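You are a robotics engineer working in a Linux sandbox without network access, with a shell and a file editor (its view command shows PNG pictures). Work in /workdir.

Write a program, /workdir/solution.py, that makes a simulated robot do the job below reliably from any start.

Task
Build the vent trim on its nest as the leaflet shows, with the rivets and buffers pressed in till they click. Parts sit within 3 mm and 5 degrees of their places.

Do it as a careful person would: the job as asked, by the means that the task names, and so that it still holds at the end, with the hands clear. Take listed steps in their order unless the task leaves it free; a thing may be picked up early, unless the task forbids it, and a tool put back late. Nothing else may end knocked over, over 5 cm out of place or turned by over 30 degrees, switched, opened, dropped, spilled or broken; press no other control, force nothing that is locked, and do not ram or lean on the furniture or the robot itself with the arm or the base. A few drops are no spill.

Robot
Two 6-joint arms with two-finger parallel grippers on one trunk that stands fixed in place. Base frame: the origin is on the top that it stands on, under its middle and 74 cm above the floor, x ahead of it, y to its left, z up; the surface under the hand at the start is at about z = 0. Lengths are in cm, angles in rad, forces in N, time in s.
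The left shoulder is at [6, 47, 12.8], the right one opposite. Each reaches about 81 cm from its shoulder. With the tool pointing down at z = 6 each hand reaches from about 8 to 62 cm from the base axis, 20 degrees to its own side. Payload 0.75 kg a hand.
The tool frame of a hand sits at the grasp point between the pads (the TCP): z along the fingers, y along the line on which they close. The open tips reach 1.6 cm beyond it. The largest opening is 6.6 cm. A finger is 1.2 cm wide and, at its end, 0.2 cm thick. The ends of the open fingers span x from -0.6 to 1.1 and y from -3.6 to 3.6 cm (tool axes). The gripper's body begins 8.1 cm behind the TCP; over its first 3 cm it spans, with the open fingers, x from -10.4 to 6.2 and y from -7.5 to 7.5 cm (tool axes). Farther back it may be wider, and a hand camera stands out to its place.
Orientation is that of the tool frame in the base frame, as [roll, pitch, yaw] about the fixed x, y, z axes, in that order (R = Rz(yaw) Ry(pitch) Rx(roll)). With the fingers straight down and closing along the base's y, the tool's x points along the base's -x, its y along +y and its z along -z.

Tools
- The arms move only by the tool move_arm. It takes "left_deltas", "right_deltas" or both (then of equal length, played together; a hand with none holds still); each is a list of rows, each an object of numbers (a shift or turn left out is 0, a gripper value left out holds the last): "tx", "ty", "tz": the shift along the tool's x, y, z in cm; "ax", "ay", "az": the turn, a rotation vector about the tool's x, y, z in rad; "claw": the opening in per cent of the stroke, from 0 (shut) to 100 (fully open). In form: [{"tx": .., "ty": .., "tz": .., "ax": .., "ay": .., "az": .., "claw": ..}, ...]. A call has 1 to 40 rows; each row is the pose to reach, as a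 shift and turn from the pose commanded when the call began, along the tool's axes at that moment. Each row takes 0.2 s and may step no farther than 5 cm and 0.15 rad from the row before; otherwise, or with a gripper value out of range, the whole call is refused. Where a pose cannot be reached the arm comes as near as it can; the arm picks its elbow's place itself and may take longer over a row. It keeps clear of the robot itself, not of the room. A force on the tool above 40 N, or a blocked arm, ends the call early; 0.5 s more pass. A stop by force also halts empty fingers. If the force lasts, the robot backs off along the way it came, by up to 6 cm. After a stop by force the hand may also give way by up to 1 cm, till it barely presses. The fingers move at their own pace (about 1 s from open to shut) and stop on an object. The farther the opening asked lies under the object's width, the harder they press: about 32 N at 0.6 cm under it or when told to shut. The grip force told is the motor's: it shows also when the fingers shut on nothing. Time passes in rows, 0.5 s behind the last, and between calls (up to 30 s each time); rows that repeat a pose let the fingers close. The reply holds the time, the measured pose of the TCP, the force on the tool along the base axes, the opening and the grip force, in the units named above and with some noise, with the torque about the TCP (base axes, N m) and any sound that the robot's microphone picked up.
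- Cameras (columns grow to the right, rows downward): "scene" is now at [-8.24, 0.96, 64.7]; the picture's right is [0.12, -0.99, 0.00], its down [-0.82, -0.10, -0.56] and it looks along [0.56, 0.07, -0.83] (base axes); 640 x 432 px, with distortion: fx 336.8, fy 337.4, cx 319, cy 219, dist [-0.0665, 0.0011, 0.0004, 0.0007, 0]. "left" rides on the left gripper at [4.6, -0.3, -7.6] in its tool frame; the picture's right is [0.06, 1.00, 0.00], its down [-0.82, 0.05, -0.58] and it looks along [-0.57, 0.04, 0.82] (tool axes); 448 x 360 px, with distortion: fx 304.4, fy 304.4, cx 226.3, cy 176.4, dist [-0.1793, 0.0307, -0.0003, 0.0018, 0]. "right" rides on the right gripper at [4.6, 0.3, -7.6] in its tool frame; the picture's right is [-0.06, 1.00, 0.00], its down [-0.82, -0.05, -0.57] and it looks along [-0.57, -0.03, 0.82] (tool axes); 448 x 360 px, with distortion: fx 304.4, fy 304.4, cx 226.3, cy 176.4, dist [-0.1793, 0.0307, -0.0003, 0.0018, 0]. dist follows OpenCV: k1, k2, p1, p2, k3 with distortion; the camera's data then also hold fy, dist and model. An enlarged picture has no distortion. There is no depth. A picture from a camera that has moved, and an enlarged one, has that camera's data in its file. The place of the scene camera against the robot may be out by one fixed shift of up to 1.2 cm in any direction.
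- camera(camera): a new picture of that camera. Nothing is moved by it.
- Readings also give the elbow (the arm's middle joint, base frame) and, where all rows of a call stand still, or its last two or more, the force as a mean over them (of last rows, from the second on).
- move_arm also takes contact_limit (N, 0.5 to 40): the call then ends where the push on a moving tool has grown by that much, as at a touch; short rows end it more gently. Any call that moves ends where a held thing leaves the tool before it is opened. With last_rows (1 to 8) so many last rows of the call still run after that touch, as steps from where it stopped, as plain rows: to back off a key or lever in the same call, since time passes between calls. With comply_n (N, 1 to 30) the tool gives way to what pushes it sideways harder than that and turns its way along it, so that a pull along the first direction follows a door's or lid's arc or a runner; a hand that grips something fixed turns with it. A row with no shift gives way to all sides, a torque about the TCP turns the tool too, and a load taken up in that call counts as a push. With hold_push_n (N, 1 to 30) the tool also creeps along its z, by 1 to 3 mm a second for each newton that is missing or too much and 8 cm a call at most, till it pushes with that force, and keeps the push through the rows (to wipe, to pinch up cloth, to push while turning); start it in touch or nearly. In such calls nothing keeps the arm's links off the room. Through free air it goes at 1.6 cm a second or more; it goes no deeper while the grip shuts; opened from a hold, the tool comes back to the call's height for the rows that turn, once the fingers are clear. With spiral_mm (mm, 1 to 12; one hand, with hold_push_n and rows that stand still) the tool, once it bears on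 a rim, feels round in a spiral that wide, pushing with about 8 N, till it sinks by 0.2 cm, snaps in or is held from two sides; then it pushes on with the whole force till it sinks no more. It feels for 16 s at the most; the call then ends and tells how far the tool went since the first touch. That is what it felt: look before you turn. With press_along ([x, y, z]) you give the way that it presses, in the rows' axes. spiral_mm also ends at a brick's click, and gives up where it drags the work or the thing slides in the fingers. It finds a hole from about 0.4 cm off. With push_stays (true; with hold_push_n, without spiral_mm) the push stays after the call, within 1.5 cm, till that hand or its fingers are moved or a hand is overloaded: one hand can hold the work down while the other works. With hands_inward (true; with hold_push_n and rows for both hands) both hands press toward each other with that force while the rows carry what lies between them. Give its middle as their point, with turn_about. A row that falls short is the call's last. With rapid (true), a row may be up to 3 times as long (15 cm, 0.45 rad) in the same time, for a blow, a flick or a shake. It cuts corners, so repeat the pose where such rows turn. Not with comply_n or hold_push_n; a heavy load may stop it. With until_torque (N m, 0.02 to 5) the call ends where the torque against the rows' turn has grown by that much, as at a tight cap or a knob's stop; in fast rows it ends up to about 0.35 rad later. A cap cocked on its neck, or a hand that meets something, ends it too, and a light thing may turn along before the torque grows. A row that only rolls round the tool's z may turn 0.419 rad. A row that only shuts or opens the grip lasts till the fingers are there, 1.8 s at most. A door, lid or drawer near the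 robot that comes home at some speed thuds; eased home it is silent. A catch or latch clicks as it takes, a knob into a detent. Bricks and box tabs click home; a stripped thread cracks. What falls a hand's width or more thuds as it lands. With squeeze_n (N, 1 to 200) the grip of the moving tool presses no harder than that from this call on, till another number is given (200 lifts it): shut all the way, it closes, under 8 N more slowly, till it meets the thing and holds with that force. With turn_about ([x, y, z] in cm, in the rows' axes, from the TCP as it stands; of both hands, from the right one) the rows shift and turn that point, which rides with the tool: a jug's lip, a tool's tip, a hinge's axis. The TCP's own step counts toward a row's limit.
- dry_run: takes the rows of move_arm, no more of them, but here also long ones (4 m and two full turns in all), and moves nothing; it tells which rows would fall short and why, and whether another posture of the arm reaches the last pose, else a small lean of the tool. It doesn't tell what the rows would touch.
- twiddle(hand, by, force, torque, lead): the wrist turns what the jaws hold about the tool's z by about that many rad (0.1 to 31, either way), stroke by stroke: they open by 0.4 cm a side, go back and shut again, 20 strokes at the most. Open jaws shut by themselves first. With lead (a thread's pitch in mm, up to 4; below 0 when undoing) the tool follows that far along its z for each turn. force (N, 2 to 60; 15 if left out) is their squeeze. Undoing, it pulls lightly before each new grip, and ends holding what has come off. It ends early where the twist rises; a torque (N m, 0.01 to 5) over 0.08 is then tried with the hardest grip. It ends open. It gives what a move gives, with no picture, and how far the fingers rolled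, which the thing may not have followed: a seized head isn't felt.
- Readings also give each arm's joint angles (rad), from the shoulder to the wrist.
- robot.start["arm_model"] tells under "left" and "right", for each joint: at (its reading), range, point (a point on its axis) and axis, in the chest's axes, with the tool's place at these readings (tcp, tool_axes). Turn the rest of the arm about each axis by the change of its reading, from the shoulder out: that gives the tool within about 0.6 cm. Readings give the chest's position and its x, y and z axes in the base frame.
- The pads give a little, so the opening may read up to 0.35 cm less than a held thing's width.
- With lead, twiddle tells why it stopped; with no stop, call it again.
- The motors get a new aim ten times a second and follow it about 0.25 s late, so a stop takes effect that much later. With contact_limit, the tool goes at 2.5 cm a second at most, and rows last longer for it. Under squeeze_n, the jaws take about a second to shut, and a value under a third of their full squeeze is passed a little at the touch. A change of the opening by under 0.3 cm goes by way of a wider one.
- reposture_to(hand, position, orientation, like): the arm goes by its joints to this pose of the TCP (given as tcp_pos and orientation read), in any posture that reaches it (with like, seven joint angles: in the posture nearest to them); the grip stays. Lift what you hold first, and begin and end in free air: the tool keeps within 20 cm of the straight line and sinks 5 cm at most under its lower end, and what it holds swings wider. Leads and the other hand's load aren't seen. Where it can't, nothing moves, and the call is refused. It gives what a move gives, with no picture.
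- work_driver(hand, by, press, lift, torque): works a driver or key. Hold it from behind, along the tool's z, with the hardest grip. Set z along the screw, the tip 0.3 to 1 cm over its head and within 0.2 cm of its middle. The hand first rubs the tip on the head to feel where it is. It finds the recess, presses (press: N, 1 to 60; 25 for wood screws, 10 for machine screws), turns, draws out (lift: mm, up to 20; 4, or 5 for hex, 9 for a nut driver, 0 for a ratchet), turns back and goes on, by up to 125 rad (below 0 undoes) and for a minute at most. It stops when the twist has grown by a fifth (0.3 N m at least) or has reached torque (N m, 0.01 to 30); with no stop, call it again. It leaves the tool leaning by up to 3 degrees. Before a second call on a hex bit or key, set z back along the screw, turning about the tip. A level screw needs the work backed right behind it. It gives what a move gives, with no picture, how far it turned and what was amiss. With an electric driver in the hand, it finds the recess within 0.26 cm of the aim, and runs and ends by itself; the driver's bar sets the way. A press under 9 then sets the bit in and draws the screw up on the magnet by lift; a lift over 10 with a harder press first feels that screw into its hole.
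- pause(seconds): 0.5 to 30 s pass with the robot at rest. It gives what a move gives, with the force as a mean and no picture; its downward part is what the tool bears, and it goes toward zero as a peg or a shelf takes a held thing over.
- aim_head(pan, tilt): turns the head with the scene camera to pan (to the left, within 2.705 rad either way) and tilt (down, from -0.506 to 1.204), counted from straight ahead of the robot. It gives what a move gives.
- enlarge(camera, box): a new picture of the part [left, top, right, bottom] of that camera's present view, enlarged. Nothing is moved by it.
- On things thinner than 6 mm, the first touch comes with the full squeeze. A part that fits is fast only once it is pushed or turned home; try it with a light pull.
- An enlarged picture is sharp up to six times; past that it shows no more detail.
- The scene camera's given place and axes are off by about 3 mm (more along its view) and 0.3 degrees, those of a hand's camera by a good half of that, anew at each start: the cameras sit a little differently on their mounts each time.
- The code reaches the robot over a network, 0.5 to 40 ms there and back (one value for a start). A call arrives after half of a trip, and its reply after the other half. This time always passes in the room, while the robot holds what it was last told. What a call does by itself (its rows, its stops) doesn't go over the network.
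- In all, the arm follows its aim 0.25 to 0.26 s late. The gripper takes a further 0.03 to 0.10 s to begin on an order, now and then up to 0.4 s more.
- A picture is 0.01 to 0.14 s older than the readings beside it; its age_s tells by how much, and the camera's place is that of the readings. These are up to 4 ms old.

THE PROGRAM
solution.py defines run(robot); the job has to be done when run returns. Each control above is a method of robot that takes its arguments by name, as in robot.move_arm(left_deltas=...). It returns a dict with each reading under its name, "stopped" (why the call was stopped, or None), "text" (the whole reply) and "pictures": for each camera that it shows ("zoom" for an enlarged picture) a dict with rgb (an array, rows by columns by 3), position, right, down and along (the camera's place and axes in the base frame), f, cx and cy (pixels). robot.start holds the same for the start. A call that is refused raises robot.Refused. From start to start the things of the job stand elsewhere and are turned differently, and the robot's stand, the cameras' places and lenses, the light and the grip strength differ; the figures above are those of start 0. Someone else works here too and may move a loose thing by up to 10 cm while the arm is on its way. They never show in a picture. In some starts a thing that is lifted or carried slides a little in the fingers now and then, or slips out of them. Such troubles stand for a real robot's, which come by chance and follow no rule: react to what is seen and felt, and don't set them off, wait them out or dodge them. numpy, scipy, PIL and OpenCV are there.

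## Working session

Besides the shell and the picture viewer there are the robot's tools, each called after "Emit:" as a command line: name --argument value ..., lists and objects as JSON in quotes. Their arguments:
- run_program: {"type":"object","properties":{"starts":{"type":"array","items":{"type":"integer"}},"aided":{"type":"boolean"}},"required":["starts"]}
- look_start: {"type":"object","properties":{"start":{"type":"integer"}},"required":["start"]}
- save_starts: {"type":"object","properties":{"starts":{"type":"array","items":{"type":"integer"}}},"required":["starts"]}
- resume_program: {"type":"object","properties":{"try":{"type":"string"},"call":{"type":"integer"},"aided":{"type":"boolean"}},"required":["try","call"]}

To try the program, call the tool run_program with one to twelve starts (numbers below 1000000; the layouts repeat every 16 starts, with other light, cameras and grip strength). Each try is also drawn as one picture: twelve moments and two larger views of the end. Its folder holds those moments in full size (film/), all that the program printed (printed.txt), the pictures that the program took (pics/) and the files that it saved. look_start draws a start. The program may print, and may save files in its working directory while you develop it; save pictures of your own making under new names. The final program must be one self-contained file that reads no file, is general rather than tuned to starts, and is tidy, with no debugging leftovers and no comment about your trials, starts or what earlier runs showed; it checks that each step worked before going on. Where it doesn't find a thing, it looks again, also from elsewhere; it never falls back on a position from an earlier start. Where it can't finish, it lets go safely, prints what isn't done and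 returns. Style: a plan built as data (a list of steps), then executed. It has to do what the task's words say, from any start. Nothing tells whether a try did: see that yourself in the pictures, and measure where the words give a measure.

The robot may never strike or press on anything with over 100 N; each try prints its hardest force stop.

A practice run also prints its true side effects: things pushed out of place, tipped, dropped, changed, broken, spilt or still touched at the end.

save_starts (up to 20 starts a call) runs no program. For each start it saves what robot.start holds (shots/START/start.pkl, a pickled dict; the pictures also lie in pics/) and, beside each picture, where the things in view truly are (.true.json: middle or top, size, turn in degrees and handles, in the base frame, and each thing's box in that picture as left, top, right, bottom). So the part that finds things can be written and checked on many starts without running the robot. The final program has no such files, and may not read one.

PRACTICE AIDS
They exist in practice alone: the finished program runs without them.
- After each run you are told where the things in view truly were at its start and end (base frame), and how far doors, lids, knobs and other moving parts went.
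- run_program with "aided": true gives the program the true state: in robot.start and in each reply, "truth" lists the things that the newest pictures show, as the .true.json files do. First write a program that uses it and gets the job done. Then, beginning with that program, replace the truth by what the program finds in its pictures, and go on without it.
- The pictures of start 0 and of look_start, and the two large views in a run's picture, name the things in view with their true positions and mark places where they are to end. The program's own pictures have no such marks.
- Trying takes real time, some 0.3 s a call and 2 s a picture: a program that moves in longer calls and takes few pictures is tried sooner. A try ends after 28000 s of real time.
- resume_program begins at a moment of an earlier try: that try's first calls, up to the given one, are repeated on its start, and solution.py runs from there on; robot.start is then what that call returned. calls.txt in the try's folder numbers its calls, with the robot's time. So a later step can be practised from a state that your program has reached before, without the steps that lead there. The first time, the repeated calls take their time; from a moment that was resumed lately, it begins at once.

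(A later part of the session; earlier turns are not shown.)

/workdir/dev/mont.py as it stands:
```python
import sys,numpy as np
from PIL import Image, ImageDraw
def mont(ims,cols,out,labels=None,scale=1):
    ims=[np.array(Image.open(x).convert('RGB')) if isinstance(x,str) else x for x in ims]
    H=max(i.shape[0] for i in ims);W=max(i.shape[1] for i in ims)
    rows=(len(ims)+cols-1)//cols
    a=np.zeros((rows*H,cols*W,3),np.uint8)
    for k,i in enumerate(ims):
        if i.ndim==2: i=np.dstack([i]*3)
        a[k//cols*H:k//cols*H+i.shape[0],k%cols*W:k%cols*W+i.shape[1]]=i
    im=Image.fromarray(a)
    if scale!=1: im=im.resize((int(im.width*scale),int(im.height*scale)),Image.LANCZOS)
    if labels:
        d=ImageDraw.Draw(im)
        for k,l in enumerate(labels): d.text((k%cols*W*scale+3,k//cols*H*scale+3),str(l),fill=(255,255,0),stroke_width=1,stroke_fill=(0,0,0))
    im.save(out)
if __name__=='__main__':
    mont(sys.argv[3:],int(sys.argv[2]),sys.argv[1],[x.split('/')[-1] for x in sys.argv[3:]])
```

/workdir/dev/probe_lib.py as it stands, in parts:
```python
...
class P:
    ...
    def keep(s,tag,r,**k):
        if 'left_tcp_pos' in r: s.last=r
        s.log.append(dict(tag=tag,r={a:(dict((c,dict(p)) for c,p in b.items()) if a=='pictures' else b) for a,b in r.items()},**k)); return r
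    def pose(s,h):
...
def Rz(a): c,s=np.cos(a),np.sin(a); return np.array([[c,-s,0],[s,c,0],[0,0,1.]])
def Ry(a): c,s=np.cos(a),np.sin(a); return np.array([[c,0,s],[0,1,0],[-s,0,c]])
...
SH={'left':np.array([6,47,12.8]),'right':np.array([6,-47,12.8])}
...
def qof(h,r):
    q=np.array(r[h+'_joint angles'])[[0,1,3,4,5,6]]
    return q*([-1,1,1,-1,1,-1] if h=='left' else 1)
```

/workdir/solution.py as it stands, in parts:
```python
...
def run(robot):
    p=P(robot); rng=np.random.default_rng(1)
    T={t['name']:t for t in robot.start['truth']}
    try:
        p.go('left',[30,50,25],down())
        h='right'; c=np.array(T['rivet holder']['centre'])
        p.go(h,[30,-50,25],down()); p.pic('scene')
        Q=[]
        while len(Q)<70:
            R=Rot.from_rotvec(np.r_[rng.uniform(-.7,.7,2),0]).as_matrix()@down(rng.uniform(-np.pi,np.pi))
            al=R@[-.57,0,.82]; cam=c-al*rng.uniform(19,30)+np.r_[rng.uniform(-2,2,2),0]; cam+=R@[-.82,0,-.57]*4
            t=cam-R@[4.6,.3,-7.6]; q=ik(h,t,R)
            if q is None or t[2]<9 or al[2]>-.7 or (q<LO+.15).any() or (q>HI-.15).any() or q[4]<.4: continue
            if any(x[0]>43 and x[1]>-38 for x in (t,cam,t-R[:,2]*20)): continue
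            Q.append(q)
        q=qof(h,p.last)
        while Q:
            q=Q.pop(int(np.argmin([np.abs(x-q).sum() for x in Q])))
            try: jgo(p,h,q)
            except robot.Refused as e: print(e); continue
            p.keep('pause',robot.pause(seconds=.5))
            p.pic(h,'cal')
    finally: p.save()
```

```bash
cd /workdir/runs; ls; head -30 005*/printed.txt | cut -c1-200; ls -la --time-style=full-iso */log.pkl
```

```text
002_start1
003_start2
004_start2
005_start13
005_start14
005_start18
005_start2
==> 005_start13/printed.txt <==
go left p [30.18 50.05 24.95] err [ 0.18  0.05 -0.05] [-0.034 -0.172 -0.091] F [2.7, -0.6, 1.5] w 6.61 None n 4 clock 1.4 real 0.66 []
go right p [ 30.06 -49.93  25.31] err [0.06 0.07 0.31] [ 0.091 -0.401 -0.023] F [1.3, 0.4, 2.6] w 6.61 None n 4 clock 2.7 real 0.52 []
right [-0.056 -0.051  1.913  0.288  1.369  0.101] [-0.009 -0.    -0.002 -0.002 -0.001 -0.012] [ 0.016 -0.028  0.035] None
right [-0.033 -0.1    1.806  0.3    1.529  0.423] [ 0.002  0.018  0.016 -0.002 -0.002 -0.002] [-0.025 -0.004 -0.051] None
right [-0.052  0.197  1.787  0.393  1.449  0.335] [ 0.01  -0.017 -0.002  0.001  0.007  0.009] [-0.017  0.015 -0.044] None
right [-0.141  0.259  1.598  0.482  1.702  0.399] [ 0.001  0.003 -0.003 -0.002  0.001 -0.008] [-0.029 -0.002 -0.015] None
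right [-0.04   0.541  1.337  0.329  1.873  0.494] [-0.014 -0.     0.002  0.008 -0.    -0.   ] [-0.046  0.028 -0.028] None
right [-0.22   0.524  1.228  0.381  2.022 -0.509] [ 0.012  0.022 -0.001 -0.001 -0.001  0.012] [-0.021  0.014  0.032] None
right [ 0.059  0.459  1.189 -0.014  1.916 -0.841] [-0.008 -0.002  0.008 -0.002  0.     0.001] [-0.019 -0.042  0.009] None
right [ 0.118  0.447  1.386 -0.005  1.73  -0.862] [-0.003 -0.    -0.018 -0.004  0.003 -0.004] [ 0.029 -0.018 -0.027] None
right [ 0.013  0.407  1.304  0.078  1.686 -1.787] [ 0.015 -0.002  0.019 -0.003 -0.005  0.002] [0.005 0.034 0.025] None
right [ 0.14   0.515  1.169 -0.018  1.726 -2.139] [-0.013 -0.021 -0.     0.004 -0.     0.001] [0.034 0.006 0.008] None
right [ 0.164  0.151  1.51  -0.183  1.537 -1.552] [ 0.     0.015 -0.007 -0.    -0.006 -0.012] [-0.015  0.003 -0.002] None
right [ 0.336 -0.079  1.981 -0.341  1.097 -1.372] [ 0.001 -0.003 -0.005 -0.005  0.01   0.   ] [ 0.002 -0.026  0.   ] None
right [ 0.318 -0.152  2.071 -0.283  1.063 -0.927] [ 0.01  -0.002  0.004 -0.003 -0.005 -0.01 ] [-0.015 -0.019 -0.016] None
right [-0.006 -0.161  2.121  0.087  1.028 -1.036] [ 0.003 -0.001  0.003 -0.    -0.002  0.003] [-0.043 -0.001 -0.016] None
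right [ 0.067 -0.106  2.08   0.06   0.988 -1.534] [-0.016 -0.016  0.013  0.003  0.005  0.005] [-0.005 -0.003  0.018] None
right [ 0.012 -0.077  2.072  0.218  0.941 -2.051] [ 0.018  0.002  0.    -0.009  0.     0.002] [-0.025  0.024 -0.048] None
right [-0.017 -0.21   2.101  0.168  0.921 -2.232] [-0.002  0.013 -0.01   0.008 -0.005 -0.006] [ 0.033  0.029 -0.012] None
right [ 0.128 -0.471  2.196 -0.092  0.83  -2.555] [-0.004  0.    -0.    -0.009  0.003  0.019] [ 0.004  0.013 -0.031] None
right [ 0.293  0.037  1.876 -0.219  1.076 -2.596] [ 0.002 -0.013  0.019 -0.006 -0.004  0.002] [-0.033  0.009  0.004] None
right [ 0.511 -0.218  1.996 -0.342  1.032 -2.736] [-0.001  0.016 -0.008 -0.    -0.002 -0.002] [ 0.004 -0.003 -0.033] None
right [ 0.734 -0.292  2.177 -0.743  1.05  -1.741] [ 0.004  0.001  0.003 -0.013 -0.001  0.001] [ 0.008 -0.002 -0.034] None
right [ 0.704 -0.239  2.107 -0.769  1.198 -1.263] [ 0.015 -0.018  0.022 -0.001 -0.008 -0.001] [ 0.032  0.013 -0.002] None
right [ 0.84  -0.1    2.24  -0.936  1.131 -0.982] [-0.018 -0.001 -0.023  0.007  0.007 -0.013] [ 0.003 -0.023 -0.01 ] None
right [ 0.63  -0.06   2.047 -0.577  1.193 -0.715] [ 0.016 -0.001  0.016 -0.008 -0.003 -0.001] [ 0.03  -0.005  0.046] None
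right [ 0.507 -0.405  2.139 -0.478  1.25  -0.923] [-0.001  0.011 -0.011  0.005 -0.004  0.007] [ 0.006 -0.023 -0.045] None
right [ 0.51  -0.493  2.414 -0.659  0.951 -0.685] [-0.007  0.003 -0.005  0.008  0.007 -0.015] [-0.018 -0.038 -0.086] None
right [ 0.766 -0.608  2.441 -0.781  1.183 -0.67 ] [-0.003 -0.003  0.004 -0.004 -0.003  0.007] [-0.02   0.007 -0.015] None
right [ 0.921 -0.157  2.154 -0.769  1.41  -0.416] [ 0.001 -0.007  0.017 -0.001 -0.003  0.001] [ 0.016 -0.008  0.011] None

==> 005_start14/printed.txt <==
go left p [30.34 49.97 25.04] err [ 0.34 -0.03  0.04] [-0.034 -0.516  0.023] F [3.5, -0.3, 2.9] w 6.6 None n 4 clock 1.4 real 0.56 []
go right p [ 30.16 -50.01  25.13] err [ 0.16 -0.01  0.13] [ 0.378 -0.    -0.091] F [2.8, -0.7, 2.0] w 6.6 None n 5 clock 2.9 real 0.75 []
right [0.227 0.039 1.847 0.231 1.486 0.045] [ 0.002 -0.006  0.015 -0.015 -0.002  0.002] [ 0.024 -0.017  0.019] None
right [0.311 0.043 1.909 0.035 1.302 0.084] [-0.004  0.002 -0.015  0.01   0.002 -0.005] [-0.086 -0.009 -0.036] None
right [ 0.291  0.055  1.887  0.111  1.351 -0.256] [ 0.007 -0.001  0.008 -0.003 -0.004  0.005] [-0.001 -0.045 -0.03 ] None
right [0.087 0.05  1.985 0.436 1.351 0.43 ] [ 0.004  0.006 -0.009 -0.003  0.003 -0.004] [-0.023  0.041 -0.045] None
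right [-0.025  0.091  1.832  0.523  1.592  0.464] [ 0.002 -0.007  0.02  -0.001 -0.007 -0.001] [-0.026 -0.032 -0.014] None
right [0.068 0.383 1.601 0.382 1.739 0.555] [-0.01   0.001 -0.004  0.005  0.005 -0.002] [-0.012  0.017  0.01 ] None
right [-0.026  0.353  1.402  0.489  1.908  0.826] [ 0.009  0.019  0.005 -0.006  0.    -0.007] [-0.031  0.016  0.012] None
right [0.044 0.395 1.317 0.303 2.012 0.155] [-0.011 -0.013 -0.011  0.006  0.006  0.021] [-0.015 -0.009  0.016] None
right [-0.134  0.325  1.548  0.414  1.877 -0.476] [ 0.01   0.022 -0.017 -0.     0.004 -0.007] [-0.002  0.014 -0.024] None
right [ 0.179  0.3    1.436  0.038  1.826 -0.717] [-0.003 -0.     0.021  0.004 -0.002  0.01 ] [-0.042  0.012 -0.029] None
right [ 0.797  0.338  1.396 -0.48   1.913 -0.67 ] [ 0.009 -0.02   0.016 -0.016 -0.007  0.007] [ 0.014  0.023 -0.024] None
right [ 0.659  0.278  1.567 -0.412  1.677 -1.542] [ 0.008  0.02  -0.017 -0.     0.005  0.006] [ 0.005  0.034 -0.004] None
right [ 0.523  0.21   1.635 -0.221  1.553 -1.363] [-0.001 -0.002 -0.001 -0.001  0.002 -0.018] [0.007 0.012 0.007] None
right [ 0.321  0.03   1.666 -0.172  1.53  -1.391] [-0.002 -0.002  0.003  0.004 -0.003  0.007] [-0.032 -0.02  -0.048] None
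right [ 0.133  0.249  1.544  0.107  1.593 -1.677] [-0.    -0.013  0.011 -0.006 -0.001 -0.   ] [ 0.009 -0.004 -0.008] None
right [ 0.892  0.393  1.379 -0.615  1.765 -1.815] [-0.007 -0.007  0.014 -0.006 -0.004  0.003] [-0.01  -0.046  0.008] None
right [ 0.885  0.204  1.679 -0.674  1.498 -2.07 ] [ 0.002  0.016 -0.01  -0.    -0.002  0.009] [-0.004 -0.014 -0.031] None
right [ 0.766  0.046  1.86  -0.475  1.311 -1.964] [ 0.005  0.001 -0.006 -0.001  0.003 -0.015] [ 0.011 -0.033 -0.034] None
right [ 1.09   0.094  2.119 -0.802  1.218 -2.116] [-0.008 -0.017  0.002 -0.004  0.002  0.025] [ 0.01  -0.035 -0.012] None
right [ 0.76  -0.253  2.03  -0.412  1.124 -2.479] [ 0.011  0.021  0.009 -0.002  0.01  -0.005] [ 0.005 -0.003 -0.027] None
right [ 0.486 -0.048  1.979 -0.246  1.101 -2.393] [-0.001 -0.011 -0.003  0.007  0.    -0.014] [ 0.027 -0.03  -0.042] None
right [ 0.446 -0.596  2.278 -0.299  0.934 -2.164] [ 0.003  0.01  -0.007 -0.003 -0.009  0.005] [ 0.002  0.036 -0.016] None
right [ 0.193 -0.364  2.241  0.078  0.912 -1.979] [-0.001 -0.011  0.016 -0.005  0.001 -0.007] [ 0.012 -0.03   0.008] None
right [ 0.204 -0.22   2.222  0.168  0.9   -1.837] [-0.003 -0.003 -0.002 -0.007  0.001  0.011] [ 0.009  0.028 -0.014] None
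right [ 0.271 -0.239  2.216  0.015  0.977 -1.309] [-0.006  0.012 -0.003  0.008 -0.008 -0.01 ] [-0.024  0.008 -0.02 ] None
right [ 0.553 -0.155  2.063 -0.362  1.162 -1.157] [ 0.004 -0.007  0.003 -0.001  0.007 -0.   ] [0.013 0.034 0.025] None
right [ 0.553 -0.232  2.151 -0.312  1.128 -0.69 ] [ 0.006  0.014 -0.02  -0.004  0.008 -0.003] [-0.015  0.005 -0.028] None
right [ 0.816 -0.435  2.163 -0.496  1.4   -0.649] [-0.003 -0.001  0.001  0.004 -0.002  0.012] [0.036 0.001 0.01 ] None

==> 005_start18/printed.txt <==
go left p [30.54 50.02 24.78] err [ 0.54  0.02 -0.22] [ 0.206 -0.172  0.092] F [2.0, -1.4, 2.0] w 6.6 None n 4 clock 1.4 real 0.71 []
go right p [ 29.56 -49.93  24.51] err [-0.44  0.07 -0.49] [0.377 0.802 0.089] F [-2.7, 0.4, -2.4] w 6.6 None n 5 clock 2.9 real 0.62 []
right [ 0.221  0.084  1.914  0.456  1.309 -0.058] [-0.003 -0.    -0.027 -0.018  0.012  0.004] [-0.017 -0.013 -0.015] None
right [ 0.535  0.18   1.721  0.144  1.363 -0.018] [-0.011  0.002  0.01   0.01  -0.003 -0.008] [-0.018  0.011  0.03 ] None
right [0.555 0.173 1.737 0.061 1.333 0.323] [-0.     0.01  -0.011 -0.002  0.009 -0.002] [ 0.02  -0.023  0.013] None
right [0.479 0.148 1.705 0.281 1.457 0.287] [ 0.017  0.014  0.005 -0.003 -0.005  0.017] [-0.029  0.015 -0.015] None
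right [0.38  0.081 1.698 0.411 1.479 0.654] [ 0.002 -0.002 -0.    -0.001  0.006 -0.013] [0.022 0.006 0.024] None
right [0.242 0.124 1.787 0.605 1.466 0.682] [-0.008 -0.018 -0.019  0.006  0.005 -0.007] [0.033 0.005 0.059] None
right [0.363 0.117 1.897 0.495 1.258 0.67 ] [-0.012 -0.    -0.     0.011  0.004  0.002] [-0.035  0.011 -0.05 ] None
right [ 0.437 -0.118  1.989  0.305  1.22   0.567] [ 0.003  0.017 -0.003 -0.001  0.002  0.007] [-0.041  0.011 -0.013] None
right [ 0.467 -0.155  1.866  0.312  1.373  0.897] [-0.003  0.003  0.015 -0.001  0.001 -0.017] [0.013 0.023 0.043] None
right [ 0.697 -0.271  2.073  0.156  1.116  1.169] [ 0.003 -0.003 -0.01  -0.004 -0.004  0.002] [-0.035 -0.008 -0.025] None
right [ 0.494 -0.264  2.326  0.397  0.704  1.242] [ 0.017 -0.008 -0.005 -0.013  0.008  0.018] [-0.001  0.019 -0.025] None
right [ 0.394 -0.113  2.215  0.649  0.814  1.471] [-0.005 -0.006  0.019  0.    -0.004 -0.015] [-0.03  -0.005 -0.033] None
right [ 0.329 -0.394  2.227  0.664  1.037  1.347] [-0.004  0.005  0.007  0.006  0.     0.011] [0.01  0.009 0.023] None
right [ 0.463 -0.008  1.934  0.439  1.012  1.69 ] [-0.011 -0.011 -0.    -0.001 -0.001 -0.011] [-0.059  0.018 -0.079] None
right [0.429 0.085 1.875 0.426 1.049 1.96 ] [ 0.016  0.004 -0.001  0.002 -0.005 -0.003] [0.035 0.005 0.016] None
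right [ 0.549 -0.103  1.79   0.269  1.212  2.312] [-0.015  0.016  0.001  0.002  0.006 -0.001] [0.007 0.019 0.038] None
right [ 0.526 -0.237  2.153  0.419  0.782  2.129] [ 0.006  0.001 -0.02  -0.011 -0.     0.021] [-0.045  0.019  0.012] None
right [ 0.535 -0.41   2.233  0.269  0.656  2.871] [-0.003 -0.002  0.003  0.014 -0.003 -0.024] [-0.007 -0.    -0.021] None
right [ 0.784 -0.274  2.305 -0.153  0.519  2.782] [ 0.005 -0.007 -0.005 -0.02   0.001  0.035] [ 0.035  0.001 -0.013] None
right [ 0.86   0.322  1.522 -0.136  1.445  2.01 ] [-0.005  0.001  0.017  0.003 -0.005  0.002] [-0.037  0.007 -0.011] None
right [ 0.856  0.26   1.496 -0.061  1.499  1.64 ] [ 0.001  0.021  0.005  0.003 -0.003 -0.003] [-0.024  0.061 -0.039] None
right [0.746 0.197 1.643 0.045 1.406 1.595] [ 0.013  0.005 -0.029 -0.001  0.009  0.002] [0.006 0.041 0.071] None
right [0.753 0.24  1.336 0.111 1.73  1.49 ] [ 0.003 -0.025  0.022 -0.001 -0.006  0.004] [-0.02   0.038  0.003] None
right [0.616 0.305 1.285 0.215 1.707 1.764] [-0.     0.007 -0.009  0.     0.005 -0.008] [0.01  0.004 0.013] None
right [0.648 0.17  1.496 0.215 1.582 1.199] [-0.009  0.017 -0.011 -0.    -0.004  0.016] [-0.019  0.016 -0.056] None
right [ 0.818  0.225  1.358 -0.007  1.866  0.709] [ 0.001 -0.023  0.023 -0.002 -0.005 -0.004] [-0.046  0.016  0.017] None
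right [ 0.839  0.343  1.369 -0.101  1.832  0.662] [ 0.002 -0.004  0.006  0.007 -0.006 -0.001] [0.025 0.004 0.   ] None
right [ 0.872  0.42   1.298 -0.147  1.815  0.676] [ 0.001  0.008 -0.013 -0.003  0.009 -0.013] [-0.037  0.028 -0.033] None

==> 005_start2/printed.txt <==
go left p [29.96 50.15 25.2 ] err [-0.04  0.15  0.2 ] [0.206 0.229 0.034] F [2.3, 0.9, 0.9] w 6.59 None n 4 clock 1.4 real 0.61 []
go right p [ 30.36 -49.8   25.18] err [0.36 0.2  0.18] [ 0.378  0.286 -0.024] F [3.8, 0.4, 2.0] w 6.59 None n 5 clock 2.9 real 0.60 []
right [ 0.221  0.084  1.914  0.456  1.309 -0.058] [-0.012 -0.016  0.009 -0.011 -0.007 -0.015] [-0.01   0.033 -0.001] None
right [ 0.535  0.18   1.721  0.144  1.363 -0.018] [ 0.004  0.003  0.014  0.008 -0.002  0.006] [-0.011 -0.019 -0.043] None
right [0.555 0.173 1.737 0.061 1.333 0.323] [-0.002  0.012 -0.006  0.002  0.    -0.011] [0.046 0.013 0.042] None
right [0.479 0.148 1.705 0.281 1.457 0.287] [ 0.006  0.013  0.005 -0.    -0.005  0.006] [ 0.018  0.027 -0.033] None
right [0.38  0.081 1.698 0.411 1.479 0.654] [-0.    -0.001  0.002  0.003  0.003 -0.015] [0.007 0.01  0.027] None
right [0.242 0.124 1.787 0.605 1.466 0.682] [-0.001 -0.016 -0.021  0.002  0.005 -0.001] [-0.013  0.    -0.003] None
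right [0.363 0.117 1.897 0.495 1.258 0.67 ] [-0.007 -0.002 -0.     0.006  0.     0.007] [-0.018  0.02   0.015] None
right [ 0.437 -0.118  1.989  0.305  1.22   0.567] [-0.004  0.012  0.008  0.007 -0.    -0.003] [-0.032  0.025 -0.072] None
right [ 0.467 -0.155  1.866  0.312  1.373  0.897] [-0.001  0.003  0.017 -0.003 -0.003 -0.014] [-0.01   0.001 -0.018] None
right [ 0.697 -0.271  2.073  0.156  1.116  1.169] [ 0.003  0.004 -0.026 -0.008  0.008  0.007] [-0.019  0.034 -0.028] None
right [ 0.494 -0.264  2.326  0.397  0.704  1.242] [ 0.016 -0.007  0.006  0.006 -0.002 -0.006] [-0.043 -0.02  -0.038] None
right [ 0.394 -0.113  2.215  0.649  0.814  1.471] [-0.003 -0.006  0.012 -0.007 -0.001 -0.007] [0.06  0.003 0.019] None
right [ 0.329 -0.394  2.227  0.664  1.037  1.347] [ 0.006  0.014  0.     0.003 -0.012  0.011] [0.027 0.014 0.001] None
right [ 0.463 -0.008  1.934  0.439  1.012  1.69 ] [-0.021 -0.015  0.007  0.01   0.006 -0.023] [-0.045  0.02   0.007] None
right [0.429 0.085 1.875 0.426 1.049 1.96 ] [ 0.016  0.002 -0.009 -0.005  0.002  0.012] [-0.055  0.027  0.024] None
right [ 0.549 -0.103  1.79   0.269  1.212  2.312] [-0.011  0.009  0.013  0.005 -0.006 -0.013] [-0.001  0.037  0.004] None
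right [ 0.526 -0.237  2.153  0.419  0.782  2.129] [ 0.01   0.001 -0.018 -0.009  0.005  0.016] [0.016 0.    0.029] None
right [ 0.535 -0.41   2.233  0.269  0.656  2.871] [-0.001 -0.009  0.003 -0.012 -0.007  0.012] [ 0.007  0.016 -0.021] None
right [ 0.784 -0.274  2.305 -0.153  0.519  2.782] [-0.004 -0.012 -0.001  0.006  0.001  0.007] [0.013 0.054 0.025] None
right [ 0.86   0.322  1.522 -0.136  1.445  2.01 ] [ 0.006  0.003  0.017 -0.002 -0.003  0.008] [-0.048 -0.003 -0.053] None
right [ 0.856  0.26   1.496 -0.061  1.499  1.64 ] [ 0.01   0.023 -0.005  0.002  0.004 -0.003] [-0.059  0.008 -0.024] None
right [0.746 0.197 1.643 0.045 1.406 1.595] [ 0.003  0.005 -0.022  0.002  0.004 -0.002] [-0.016  0.022  0.024] None
right [0.753 0.24  1.336 0.111 1.73  1.49 ] [-0.006 -0.025  0.032 -0.006 -0.009 -0.003] [0.009 0.008 0.034] None
right [0.616 0.305 1.285 0.215 1.707 1.764] [ 0.007  0.    -0.004  0.003  0.005 -0.012] [ 0.022 -0.014  0.023] None
right [0.648 0.17  1.496 0.215 1.582 1.199] [-0.011  0.02  -0.019 -0.     0.006  0.017] [ 0.003 -0.013 -0.   ] None
right [ 0.818  0.225  1.358 -0.007  1.866  0.709] [ 0.002 -0.019  0.021 -0.002 -0.011  0.001] [ 0.016 -0.002  0.005] None
right [ 0.839  0.343  1.369 -0.101  1.832  0.662] [-0.001  0.003 -0.009  0.003  0.004 -0.001] [ 0.01  -0.019 -0.029] None
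right [ 0.872  0.42   1.298 -0.147  1.815  0.676] [-0.003 -0.005  0.004  0.004  0.004 -0.015] [-0.022 -0.038  0.042] None
-rw-r--r-- 1 agent agent  3593651 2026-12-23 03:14:10.134124673 +0000 004_start2/log.pkl
-rw-r--r-- 1 agent agent 37408821 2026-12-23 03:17:31.462124673 +0000 005_start13/log.pkl
-rw-r--r-- 1 agent agent 37406237 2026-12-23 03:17:27.174124673 +0000 005_start14/log.pkl
-rw-r--r-- 1 agent agent 37405355 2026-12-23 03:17:25.718124673 +0000 005_start18/log.pkl
-rw-r--r-- 1 agent agent 37405914 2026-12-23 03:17:24.290124673 +0000 005_start2/log.pkl
```

```bash
cd /workdir; df -h /workdir /tmp | tail -2; cat > dev/v0.py <<'E'
import numpy as np, cv2, pickle, sys
sys.path.insert(0,'/workdir/dev')
from probe_lib import *
from mont import mont
class Cam:
    def __init__(s,d):
        s.rgb=d['rgb']; s.p=np.array(d['position'],float)
        u,_,v=np.linalg.svd(np.array([d['right'],d['down'],d['along']]).T); s.R=u@v
        s.f=d['f']; s.fy=d.get('fy',d['f']); s.c=np.array([d['cx'],d['cy']]); s.k=np.array(d.get('dist',np.zeros(5)),float)
    def proj(s,X,R=None,p=None):
        R=s.R if R is None else R; p=s.p if p is None else p
        Y=(X-p)@R; x,y=Y[...,0]/Y[...,2],Y[...,1]/Y[...,2]; r=x*x+y*y; k=s.k
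        g=1+k[0]*r+k[1]*r*r
        return np.stack([(x*g+2*k[2]*x*y+k[3]*(r+2*x*x))*s.f,(y*g+k[2]*(r+2*y*y)+2*k[3]*x*y)*s.fy],-1)+s.c
    def ray(s,uv):
        K=np.array([[s.f,0,s.c[0]],[0,s.fy,s.c[1]],[0,0,1]])
        n=cv2.undistortPoints(np.array(uv,float).reshape(-1,1,2),K,s.k).reshape(-1,2)
        return np.c_[n,np.ones(len(n))]@s.R.T
    def plane(s,uv,z):
        d=s.ray(uv); return s.p+d*((z-s.p[2])/d[:,2:])
def samp(im,uv): return cv2.remap(im,uv[...,0].astype('f4'),uv[...,1].astype('f4'),cv2.INTER_LINEAR,borderMode=cv2.BORDER_REPLICATE)
def edges(im,uv,n,w):
    t=np.arange(-w-1,w+2)
    pr=samp(im,uv[:,None]+n[:,None]*t[None,:,None])
    g=np.linalg.norm(pr[:,2:]-pr[:,:-2],axis=-1) if pr.ndim==3 else np.abs(pr[:,2:]-pr[:,:-2])
    i=np.argmax(g[:,1:-1]*np.exp(-.5*(t[2:-2]/w)**2),1)+1; k=np.arange(len(i))
    a,b,c=g[k,i-1],g[k,i],g[k,i+1]
    return i-w+np.clip(.5*(a-c)/(a-2*b+c-1e-9),-1,1),b
def poly(V,z,step=.3,closed=True,margin=.15):
    P=[];T=[];V=np.array(V,float)
    for a,b in zip(V,np.roll(V,-1,0)) if closed else zip(V[:-1],V[1:]):
        L=np.linalg.norm(b-a); u=np.linspace(margin,L-margin,max(2,int(L/step)))/L
        P+=[np.r_[a+(b-a)*x,z] for x in u]; T+=[np.r_[(b-a)/L,0]]*len(u)
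    return np.array(P),np.array(T)
def circ(c,r,z,n=16):
    a=np.arange(n)*2*np.pi/n
    return np.c_[c[0]+r*np.cos(a),c[1]+r*np.sin(a),0*a+z],np.c_[-np.sin(a),np.cos(a),0*a]
def rect(cam,o,yaw,z,xr,yr,res):
    x,y=np.meshgrid(np.arange(xr[0],xr[1],res),np.arange(yr[1],yr[0],-res))
    X=np.stack([x,y,0*x],-1)@Rz(yaw).T+[o[0],o[1],z]
    uv=cam.proj(X)
    return cv2.remap(cam.rgb,uv[...,0].astype('f4'),uv[...,1].astype('f4'),cv2.INTER_CUBIC)
def load(f):
    import json
    from PIL import Image
    d=json.load(open(f[:-4]+'.json')); d['rgb']=np.array(Image.open(f).convert('RGB')); return Cam(d)
E
cat > /tmp/t.py <<'E'
import sys; sys.path.insert(0,'/workdir/dev')
from v0 import *
c=load('runs/003_start2/pics/011_zoom.png')
print(c.plane([[79,129],[518.5,155],[555.5,319],[89,290]],1.6))
g=c.rgb[...,2].astype(float)
n,l,st,ce=cv2.connectedComponentsWithStats((g<75).astype('u1'))
for i in range(1,n):
    if 100<st[i,4]<300: print(c.plane([ce[i]],1.6),st[i,2:])
print(c.f,c.p)
E
python3 /tmp/t.py
```

```text
/dev/vda        252G  1.6G   80G   2% /
/dev/vda        252G  1.6G   80G   2% /
[[ 40.3   -14.898   1.6  ]
 [ 40.294 -32.805   1.6  ]
 [ 32.416 -32.74    1.6  ]
 [ 32.411 -14.809   1.6  ]]
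[[ 43.264 -16.282   1.6  ]] [ 23  22 142]
[[ 43.994 -26.188   1.6  ]] [ 31  21 141]
[[ 43.644 -17.622   1.6  ]] [ 37   6 155]
[[ 38.648 -17.108   1.6  ]] [ 16  12 152]
[[ 38.63  -21.594   1.6  ]] [ 16  12 154]
[[ 38.62  -26.082   1.6  ]] [ 16  13 156]
[[ 38.616 -30.568   1.6  ]] [ 16  13 160]
[[ 34.176 -17.097   1.6  ]] [ 16  13 169]
[[ 34.17  -21.579   1.6  ]] [ 17  13 170]
[[ 34.156 -26.067   1.6  ]] [ 17  14 178]
[[ 34.138 -30.555   1.6  ]] [ 17  13 175]
1899.5 [-8.23  0.58 64.66]
```

```bash
cd /workdir; cat > dev/cal1.py <<'E'
from v0 import *
from scipy.optimize import least_squares
out={}
for st in (2,13,14,18):
    L=pickle.load(open(f'/workdir/runs/005_start{st}/log.pkl','rb'))
    c=[t for t in L[0]['r']['truth'] if t['name']=='rivet holder'][0]['centre']
    H=np.array([[c[0]+x,c[1]+y,1.6] for x in(-2.25,2.25) for y in (-6.75,-2.25,2.25,6.75)])
    res=[];ims=[]
    for e in L:
        if e['tag']!='cal': continue
        cam=Cam(e['r']['pictures']['right']); im=cv2.GaussianBlur(cam.rgb.astype('f4'),(0,0),.7)
        b=np.log(im[...,2]+8); bg=cv2.morphologyEx(b,cv2.MORPH_CLOSE,cv2.getStructuringElement(2,(17,17)))
        blue=cv2.GaussianBlur(((im[...,2]+3)/(im[...,0]+3)>1.4).astype('f4'),(0,0),6)
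        dk=(bg-b); sc=cv2.GaussianBlur(dk*(blue>.55),(0,0),3)
        uv=cam.proj(H); best=None
        for a in np.arange(-.1,.11,.02):
          for k in (.97,1,1.03):
            u=(uv-uv.mean(0))@Rz(a)[:2,:2]*k+uv.mean(0)
            d=np.stack(np.meshgrid(np.arange(-40,41,2),np.arange(-40,41,2)),-1).reshape(-1,1,2)
            s=samp(sc,u+d).sum(1); i=s.argmax()
            if best is None or s[i]>best[0]: best=(s[i],u+d[i])
        u=best[1]; ok=samp(sc,u[None])[0]>.15
        if ok.sum()<5: continue
        def pose(x): return Rot.from_rotvec(x[:3]).as_matrix()@cam.R,cam.p+x[3:]
        x=least_squares(lambda x:np.r_[(cam.proj(H,*pose(x))-u)[ok].ravel(),x[3:]*4],np.zeros(6)).x
        E=[circ(h,.33,1.6) for h in H[ok]]
        V=np.array([[-4,-9],[4,-9],[4,9],[-4,9]])+c[:2]
        for i in range(4):
            a,b_=V[i],V[(i+1)%4]; nn=np.array([(b_-a)[1],-(b_-a)[0]])
            E.append(poly([a,b_],1.6 if nn@(cam.p[:2]-a)<0 else 0,closed=False))
        P=np.vstack([a for a,_ in E]);T=np.vstack([a for _,a in E])
        for w in (6,4,3,3):
            uv=cam.proj(P,*pose(x)); t=cam.proj(P+.01*T,*pose(x))-uv; n=np.c_[-t[:,1],t[:,0]]/np.linalg.norm(t,axis=1)[:,None]
            d,g=edges(im,uv,n,w); m=(g>8)&(uv>3).all(1)&(uv<[444,356]).all(1); tg=uv+n*d[:,None]
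            f=least_squares(lambda x:((cam.proj(P,*pose(x))-tg)*n).sum(1)[m],x,loss='cauchy',f_scale=.3); x=f.x
        R,p=pose(x); cov=np.linalg.inv(f.jac.T@f.jac)
        res.append(dict(R=R,p=p,Rr=cam.R,pr=cam.p,state=e['state'],med=np.median(abs(f.fun)),cov=cov))
        v=cam.rgb.copy()
        for a in cam.proj(P,R,p): cv2.circle(v,(int(a[0]*16),int(a[1]*16)),8,(255,0,0),-1,16,4)
        ims.append(v)
    out[st]=res; print(st,len(res),np.percentile([r['med'] for r in res],[50,90,100]))
    for r in res[:8]:
        s=r['state']; Rt=Rot.from_euler('xyz',s['right_orientation']).as_matrix(); pt=np.array(s['right_tcp_pos'])
        D=r['R']@r['Rr'].T
        print(qof('right',s),np.degrees(Rt.T@Rot.from_matrix(D).as_rotvec()),r['p']+D@(pt-r['pr'])-pt)
mont(ims[::10][:6],3,'/tmp/a.png')
pickle.dump(out,open('/workdir/dev/cal1.pkl','wb'))
E
python3 dev/cal1.py
```

```text
2 69 [0.129 0.215 0.609]
[ 0.209  0.068  1.923  0.445  1.302 -0.073] [ 3.728 -1.753 -3.66 ] [-0.104 -0.223 -0.176]
[ 0.541  0.185  1.733  0.148  1.365 -0.009] [ 3.45  -2.431 -3.53 ] [0.11  0.262 0.153]
[0.557 0.185 1.731 0.059 1.333 0.316] [ 2.579 -3.441 -3.589] [0.138 0.37  0.302]
[0.485 0.159 1.71  0.283 1.452 0.293] [ 2.835 -3.442 -3.335] [ 0.011  0.072 -0.067]
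[0.38  0.079 1.7   0.414 1.482 0.642] [ 1.669 -3.914 -3.178] [-0.078 -0.054 -0.169]
[0.241 0.108 1.766 0.609 1.47  0.681] [ 1.848 -3.671 -3.061] [-0.228 -0.198 -0.482]
[0.356 0.117 1.899 0.501 1.258 0.677] [ 1.5   -3.694 -3.868] [-0.178 -0.126 -0.257]
[ 0.433 -0.108  1.997  0.309  1.222  0.564] [ 1.829 -3.82  -3.968] [-0.061  0.061  0.181]
13 70 [0.125 0.197 0.33 ]
[-0.063 -0.049  1.911  0.286  1.368  0.094] [ 3.713 -0.895 -4.924] [-0.127 -0.071 -0.399]
[-0.031 -0.082  1.82   0.298  1.527  0.421] [ 3.459 -1.953 -4.326] [-0.051 -0.112 -0.415]
[-0.044  0.18   1.785  0.396  1.454  0.342] [ 3.618 -1.415 -4.475] [-0.189 -0.052 -0.564]
[-0.141  0.262  1.593  0.48   1.703  0.391] [ 3.61  -1.66  -3.577] [-0.271  0.041 -0.675]
[-0.052  0.545  1.333  0.333  1.876  0.494] [ 3.604 -2.015 -2.806] [-0.17   0.057 -0.511]
[-0.209  0.546  1.227  0.38   2.021 -0.499] [ 3.586  1.672 -2.355] [-0.217  0.257 -0.384]
[ 0.051  0.457  1.196 -0.016  1.916 -0.84 ] [ 3.432  2.448 -2.709] [-0.059  0.131  0.07 ]
[ 0.115  0.447  1.368 -0.009  1.733 -0.866] [ 2.772  2.78  -3.577] [ 0.074 -0.031 -0.079]
14 70 [0.09  0.121 0.182]
[0.229 0.033 1.862 0.218 1.482 0.047] [2.349 1.284 0.277] [ 0.065 -0.199  0.065]
[0.307 0.045 1.894 0.044 1.302 0.08 ] [ 2.146  1.245 -0.076] [ 0.154 -0.238  0.091]
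[ 0.298  0.054  1.895  0.108  1.347 -0.251] [ 1.671  1.885 -0.026] [ 0.099 -0.256  0.082]
[0.089 0.056 1.976 0.433 1.354 0.426] [2.605 0.709 0.073] [-0.035 -0.115 -0.064]
[-0.024  0.084  1.852  0.525  1.587  0.463] [2.676 0.715 0.547] [-0.001 -0.1   -0.061]
[0.059 0.384 1.595 0.384 1.744 0.553] [2.929 0.301 0.96 ] [ 0.099 -0.134  0.095]
[-0.017  0.372  1.405  0.485  1.908  0.819] [ 2.956 -0.234  1.327] [ 0.179 -0.016 -0.027]
[0.033 0.382 1.306 0.309 2.019 0.175] [ 3.068 -0.432  1.191] [-0.274  0.127  0.618]
18 70 [0.098 0.147 0.191]
[ 0.218  0.084  1.887  0.44   1.319 -0.054] [ 3.53  -1.738 -3.708] [-0.209 -0.081 -0.606]
[ 0.524  0.183  1.73   0.152  1.36  -0.026] [ 3.475 -2.317 -3.642] [ 0.01   0.269 -0.286]
[0.555 0.183 1.726 0.059 1.34  0.323] [ 2.423 -3.306 -3.683] [ 0.101  0.313 -0.154]
[0.496 0.161 1.709 0.278 1.454 0.302] [ 2.748 -3.213 -3.369] [-0.074  0.145 -0.477]
[0.382 0.079 1.698 0.41  1.485 0.642] [ 1.522 -3.527 -3.223] [-0.121  0.007 -0.553]
[0.234 0.108 1.768 0.611 1.471 0.675] [ 1.786 -3.505 -3.129] [-0.388 -0.015 -0.881]
[0.353 0.117 1.899 0.503 1.258 0.672] [ 1.419 -3.43  -3.923] [-0.299 -0.016 -0.676]
[ 0.44  -0.101  1.986  0.304  1.22   0.574] [ 1.536 -3.532 -4.07 ] [-0.041  0.109 -0.232]
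```

View /tmp/a.png

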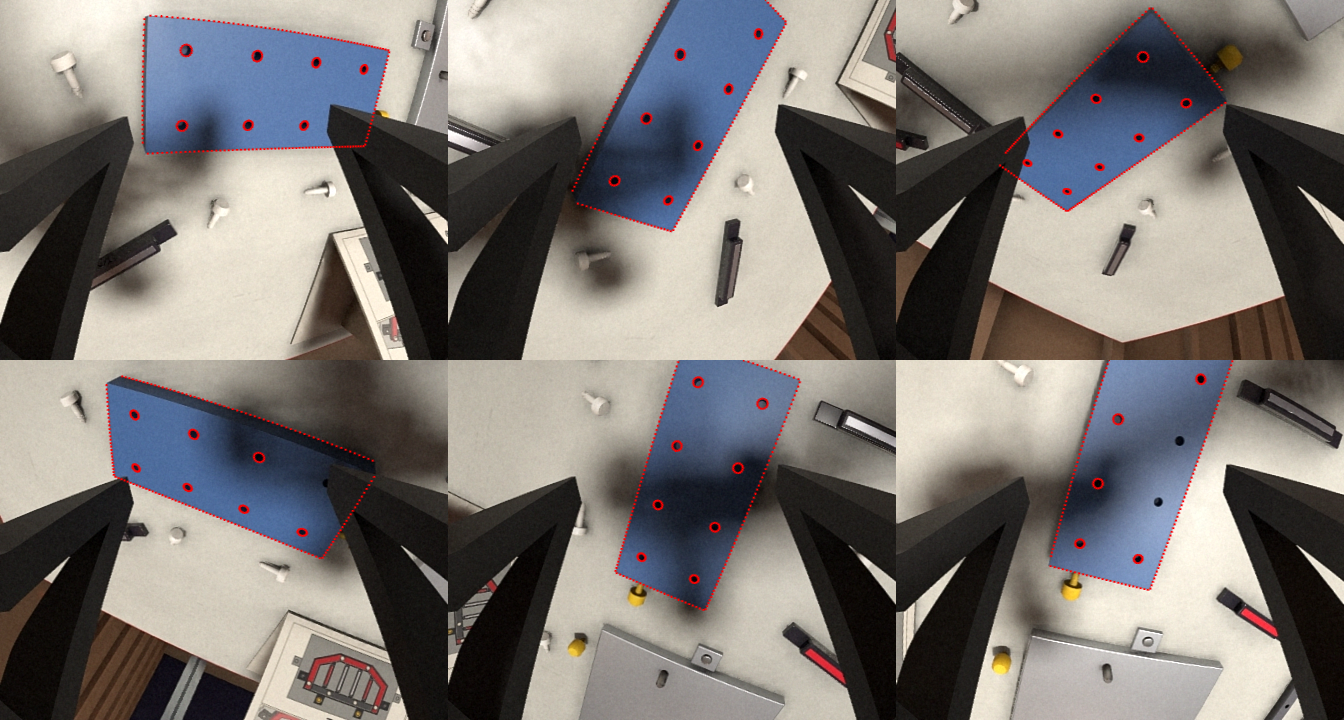

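```bash
cd /workdir; cat > dev/cal2.py <<'E'
from v0 import *
D=pickle.load(open('/workdir/dev/cal1.pkl','rb'))
def chain(h,q):
    A=Rz(q[0]);B=A@Ry(q[1]);C=A@Ry(q[1]+q[2]);E=C@Rz(q[3]);F=E@Ry(q[4]);G=F@Rz(q[5])
    s=SH[h];e=s+B@[5.955,0,30];w=e+C[:,2]*30
    return [s,s,e,w,w,w],[A[:,2],A[:,1],A[:,1],C[:,2],E[:,1],F[:,2]],[A,B,C,E,F,G]
def cols(q,pc,dq,names):
    pts,ax,Rs=chain('right',q); G=Rs[5]
    tw=lambda a,p:np.r_[a,np.cross(a,pc-p)]
    J=[tw(a,p) for a,p in zip(ax,pts)]
    ms=[(.8,(pts[1]+2*pts[2])/3,1),(.7,(pts[2]+pts[3])/2,2),(.8,pts[3]+G[:,2]*10,5)]
    tau=np.array([sum(np.cross(c-pts[j],[0,0,-m*.0981])@ax[j] for m,c,l in ms if l>=j) for j in range(6)])
    C={'off':J,'mount':[tw(G[:,i],pc) for i in range(2)]+[np.r_[0,0,0,G[:,i]] for i in range(3)],
       'grav':[J[j]*tau[j] for j in (1,2,3,4)],'base':[np.eye(6)[i] for i in (3,4,5)],
       'lash':[J[j]*np.sign(dq[j]) for j in range(6)],'glash':[J[j]*np.tanh(tau[j]/.03) for j in (3,4)],
       'gain':[J[j]*(q[j]-[.5,0,1.9,0,1.3,0][j]) for j in range(6)],'ecc':[J[j]*f(q[j]) for j in range(6) for f in (np.sin,np.cos)],
       'ecc6':[J[5]*f(q[5]) for f in (np.sin,np.cos)],
       'tilt':[tw(np.eye(3)[i],pts[0]) for i in range(2)]}
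    return np.array(sum([C[n] for n in names],[])).T,[len(C[n]) for n in names]
if __name__=='__main__':
  for st,res in D.items():
    print('start',st)
    for names in (['off'],['off','mount'],['off','mount','base'],['off','mount','grav'],['off','mount','grav','base'],['off','mount','grav','base','lash'],['off','mount','grav','base','glash'],['off','mount','grav','base','gain'],['off','mount','grav','base','ecc'],['off','mount','grav','base','lash','glash','gain']):
        A=[];b=[];W=[];qp=np.zeros(6)
        for r in res:
            q=qof('right',r['state']); a,ln=cols(q,r['pr'],q-qp,names); qp=q
            if r['med']>.25: continue
            A.append(a); b.append(np.r_[Rot.from_matrix(r['R']@r['Rr'].T).as_rotvec(),r['p']-r['pr']])
        A=np.array(A);b=np.array(b); w=np.array([20,20,20,1,1,1])
        x=np.linalg.lstsq((A*w[:,None]).reshape(-1,A.shape[2]),(b*w).ravel(),rcond=None)[0]
        e=b-A@x; e[:,:3]*=57.3
        print('  ',names[2:],e.std(0))
    print({n:v for n,v in zip(names,np.split(x,np.cumsum(ln)))})
E
python3 dev/cal2.py
```

```text
start 2
   [] [0.281 0.482 0.113 0.237 0.282 0.136]
   [] [0.221 0.456 0.26  0.147 0.177 0.113]
   ['base'] [0.156 0.298 0.062 0.119 0.083 0.063]
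   ['grav'] [0.329 0.389 0.16  0.141 0.18  0.069]
   ['grav', 'base'] [0.169 0.293 0.065 0.117 0.081 0.06 ]
   ['grav', 'base', 'lash'] [0.169 0.292 0.066 0.118 0.08  0.06 ]
   ['grav', 'base', 'glash'] [0.168 0.291 0.065 0.118 0.081 0.06 ]
   ['grav', 'base', 'gain'] [0.171 0.266 0.07  0.112 0.082 0.061]
   ['grav', 'base', 'ecc'] [0.165 0.267 0.08  0.112 0.08  0.06 ]
   ['grav', 'base', 'lash', 'glash', 'gain'] [0.169 0.263 0.073 0.113 0.082 0.06 ]
{'off': array([ 0.021, -0.057,  0.03 , -0.057, -0.033, -0.029]), 'mount': array([ 0.002, -0.006,  0.02 , -0.032, -0.547]), 'grav': array([ 0.013, -0.012, -0.01 ,  0.01 ]), 'base': array([-0.875,  0.251, -0.429]), 'lash': array([ 0.,  0., -0.,  0.,  0.,  0.]), 'glash': array([ 0.001, -0.   ]), 'gain': array([-0.001, -0.07 ,  0.001, -0.004,  0.007,  0.001])}
start 13
   [] [0.272 0.358 0.155 0.135 0.101 0.08 ]
   [] [0.245 0.328 0.106 0.12  0.094 0.073]
   ['base'] [0.188 0.267 0.073 0.099 0.091 0.065]
   ['grav'] [0.23  0.318 0.121 0.121 0.095 0.073]
   ['grav', 'base'] [0.176 0.232 0.082 0.098 0.088 0.065]
   ['grav', 'base', 'lash'] [0.174 0.231 0.087 0.097 0.087 0.065]
   ['grav', 'base', 'glash'] [0.177 0.231 0.083 0.098 0.088 0.065]
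   ['grav', 'base', 'gain'] [0.17  0.221 0.085 0.098 0.083 0.067]
   ['grav', 'base', 'ecc'] [0.176 0.216 0.079 0.097 0.083 0.067]
   ['grav', 'base', 'lash', 'glash', 'gain'] [0.168 0.219 0.091 0.097 0.082 0.067]
{'off': array([ 0.017, -0.045,  0.034, -0.065, -0.007, -0.056]), 'mount': array([-0.001, -0.004,  0.014,  0.11 , -0.231]), 'grav': array([ 0.008, -0.008, -0.002,  0.001]), 'base': array([ 0.115,  0.459, -0.466]), 'lash': array([ 0.   ,  0.   ,  0.   ,  0.   ,  0.001, -0.   ]), 'glash': array([ 0., -0.]), 'gain': array([-0.002, -0.045, -0.001,  0.004,  0.005,  0.   ])}
start 14
   [] [0.19  0.271 0.067 0.119 0.191 0.188]
   [] [0.173 0.26  0.17  0.12  0.126 0.169]
   ['base'] [0.162 0.26  0.047 0.106 0.067 0.083]
   ['grav'] [0.196 0.289 0.091 0.124 0.14  0.107]
   ['grav', 'base'] [0.158 0.262 0.049 0.105 0.067 0.081]
   ['grav', 'base', 'lash'] [0.157 0.259 0.05  0.105 0.066 0.082]
   ['grav', 'base', 'glash'] [0.157 0.261 0.049 0.105 0.067 0.081]
   ['grav', 'base', 'gain'] [0.155 0.264 0.055 0.105 0.063 0.08 ]
   ['grav', 'base', 'ecc'] [0.155 0.249 0.053 0.101 0.063 0.081]
   ['grav', 'base', 'lash', 'glash', 'gain'] [0.154 0.262 0.058 0.105 0.062 0.08 ]
{'off': array([ 0.011, -0.008,  0.005, -0.034,  0.022,  0.019]), 'mount': array([ 0.002, -0.001,  0.03 ,  0.129, -0.141]), 'grav': array([ 0.002, -0.001,  0.002, -0.003]), 'base': array([ 0.511,  0.089, -0.069]), 'lash': array([ 0., -0., -0.,  0.,  0.,  0.]), 'glash': array([0.001, 0.   ]), 'gain': array([-0.003, -0.014,  0.001,  0.005,  0.003, -0.   ])}
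start 18
   [] [0.2   0.356 0.2   0.106 0.201 0.133]
   [] [0.154 0.346 0.234 0.109 0.181 0.122]
   ['base'] [0.12  0.167 0.043 0.073 0.048 0.046]
   ['grav'] [0.278 0.256 0.124 0.103 0.187 0.065]
   ['grav', 'base'] [0.112 0.164 0.043 0.073 0.049 0.045]
   ['grav', 'base', 'lash'] [0.112 0.163 0.042 0.073 0.049 0.044]
   ['grav', 'base', 'glash'] [0.112 0.164 0.043 0.073 0.049 0.045]
   ['grav', 'base', 'gain'] [0.107 0.157 0.039 0.071 0.049 0.043]
   ['grav', 'base', 'ecc'] [0.102 0.158 0.041 0.068 0.051 0.041]
   ['grav', 'base', 'lash', 'glash', 'gain'] [0.108 0.156 0.039 0.07  0.05  0.043]
{'off': array([ 0.021, -0.029,  0.004, -0.057, -0.036, -0.03 ]), 'mount': array([ 0.001, -0.003, -0.008, -0.054, -0.035]), 'grav': array([ 0.006, -0.003, -0.001,  0.002]), 'base': array([-0.85 ,  0.196, -0.23 ]), 'lash': array([-0.,  0.,  0., -0., -0.,  0.]), 'glash': array([0., 0.]), 'gain': array([-0.001, -0.035, -0.001, -0.   ,  0.002,  0.   ])}
```

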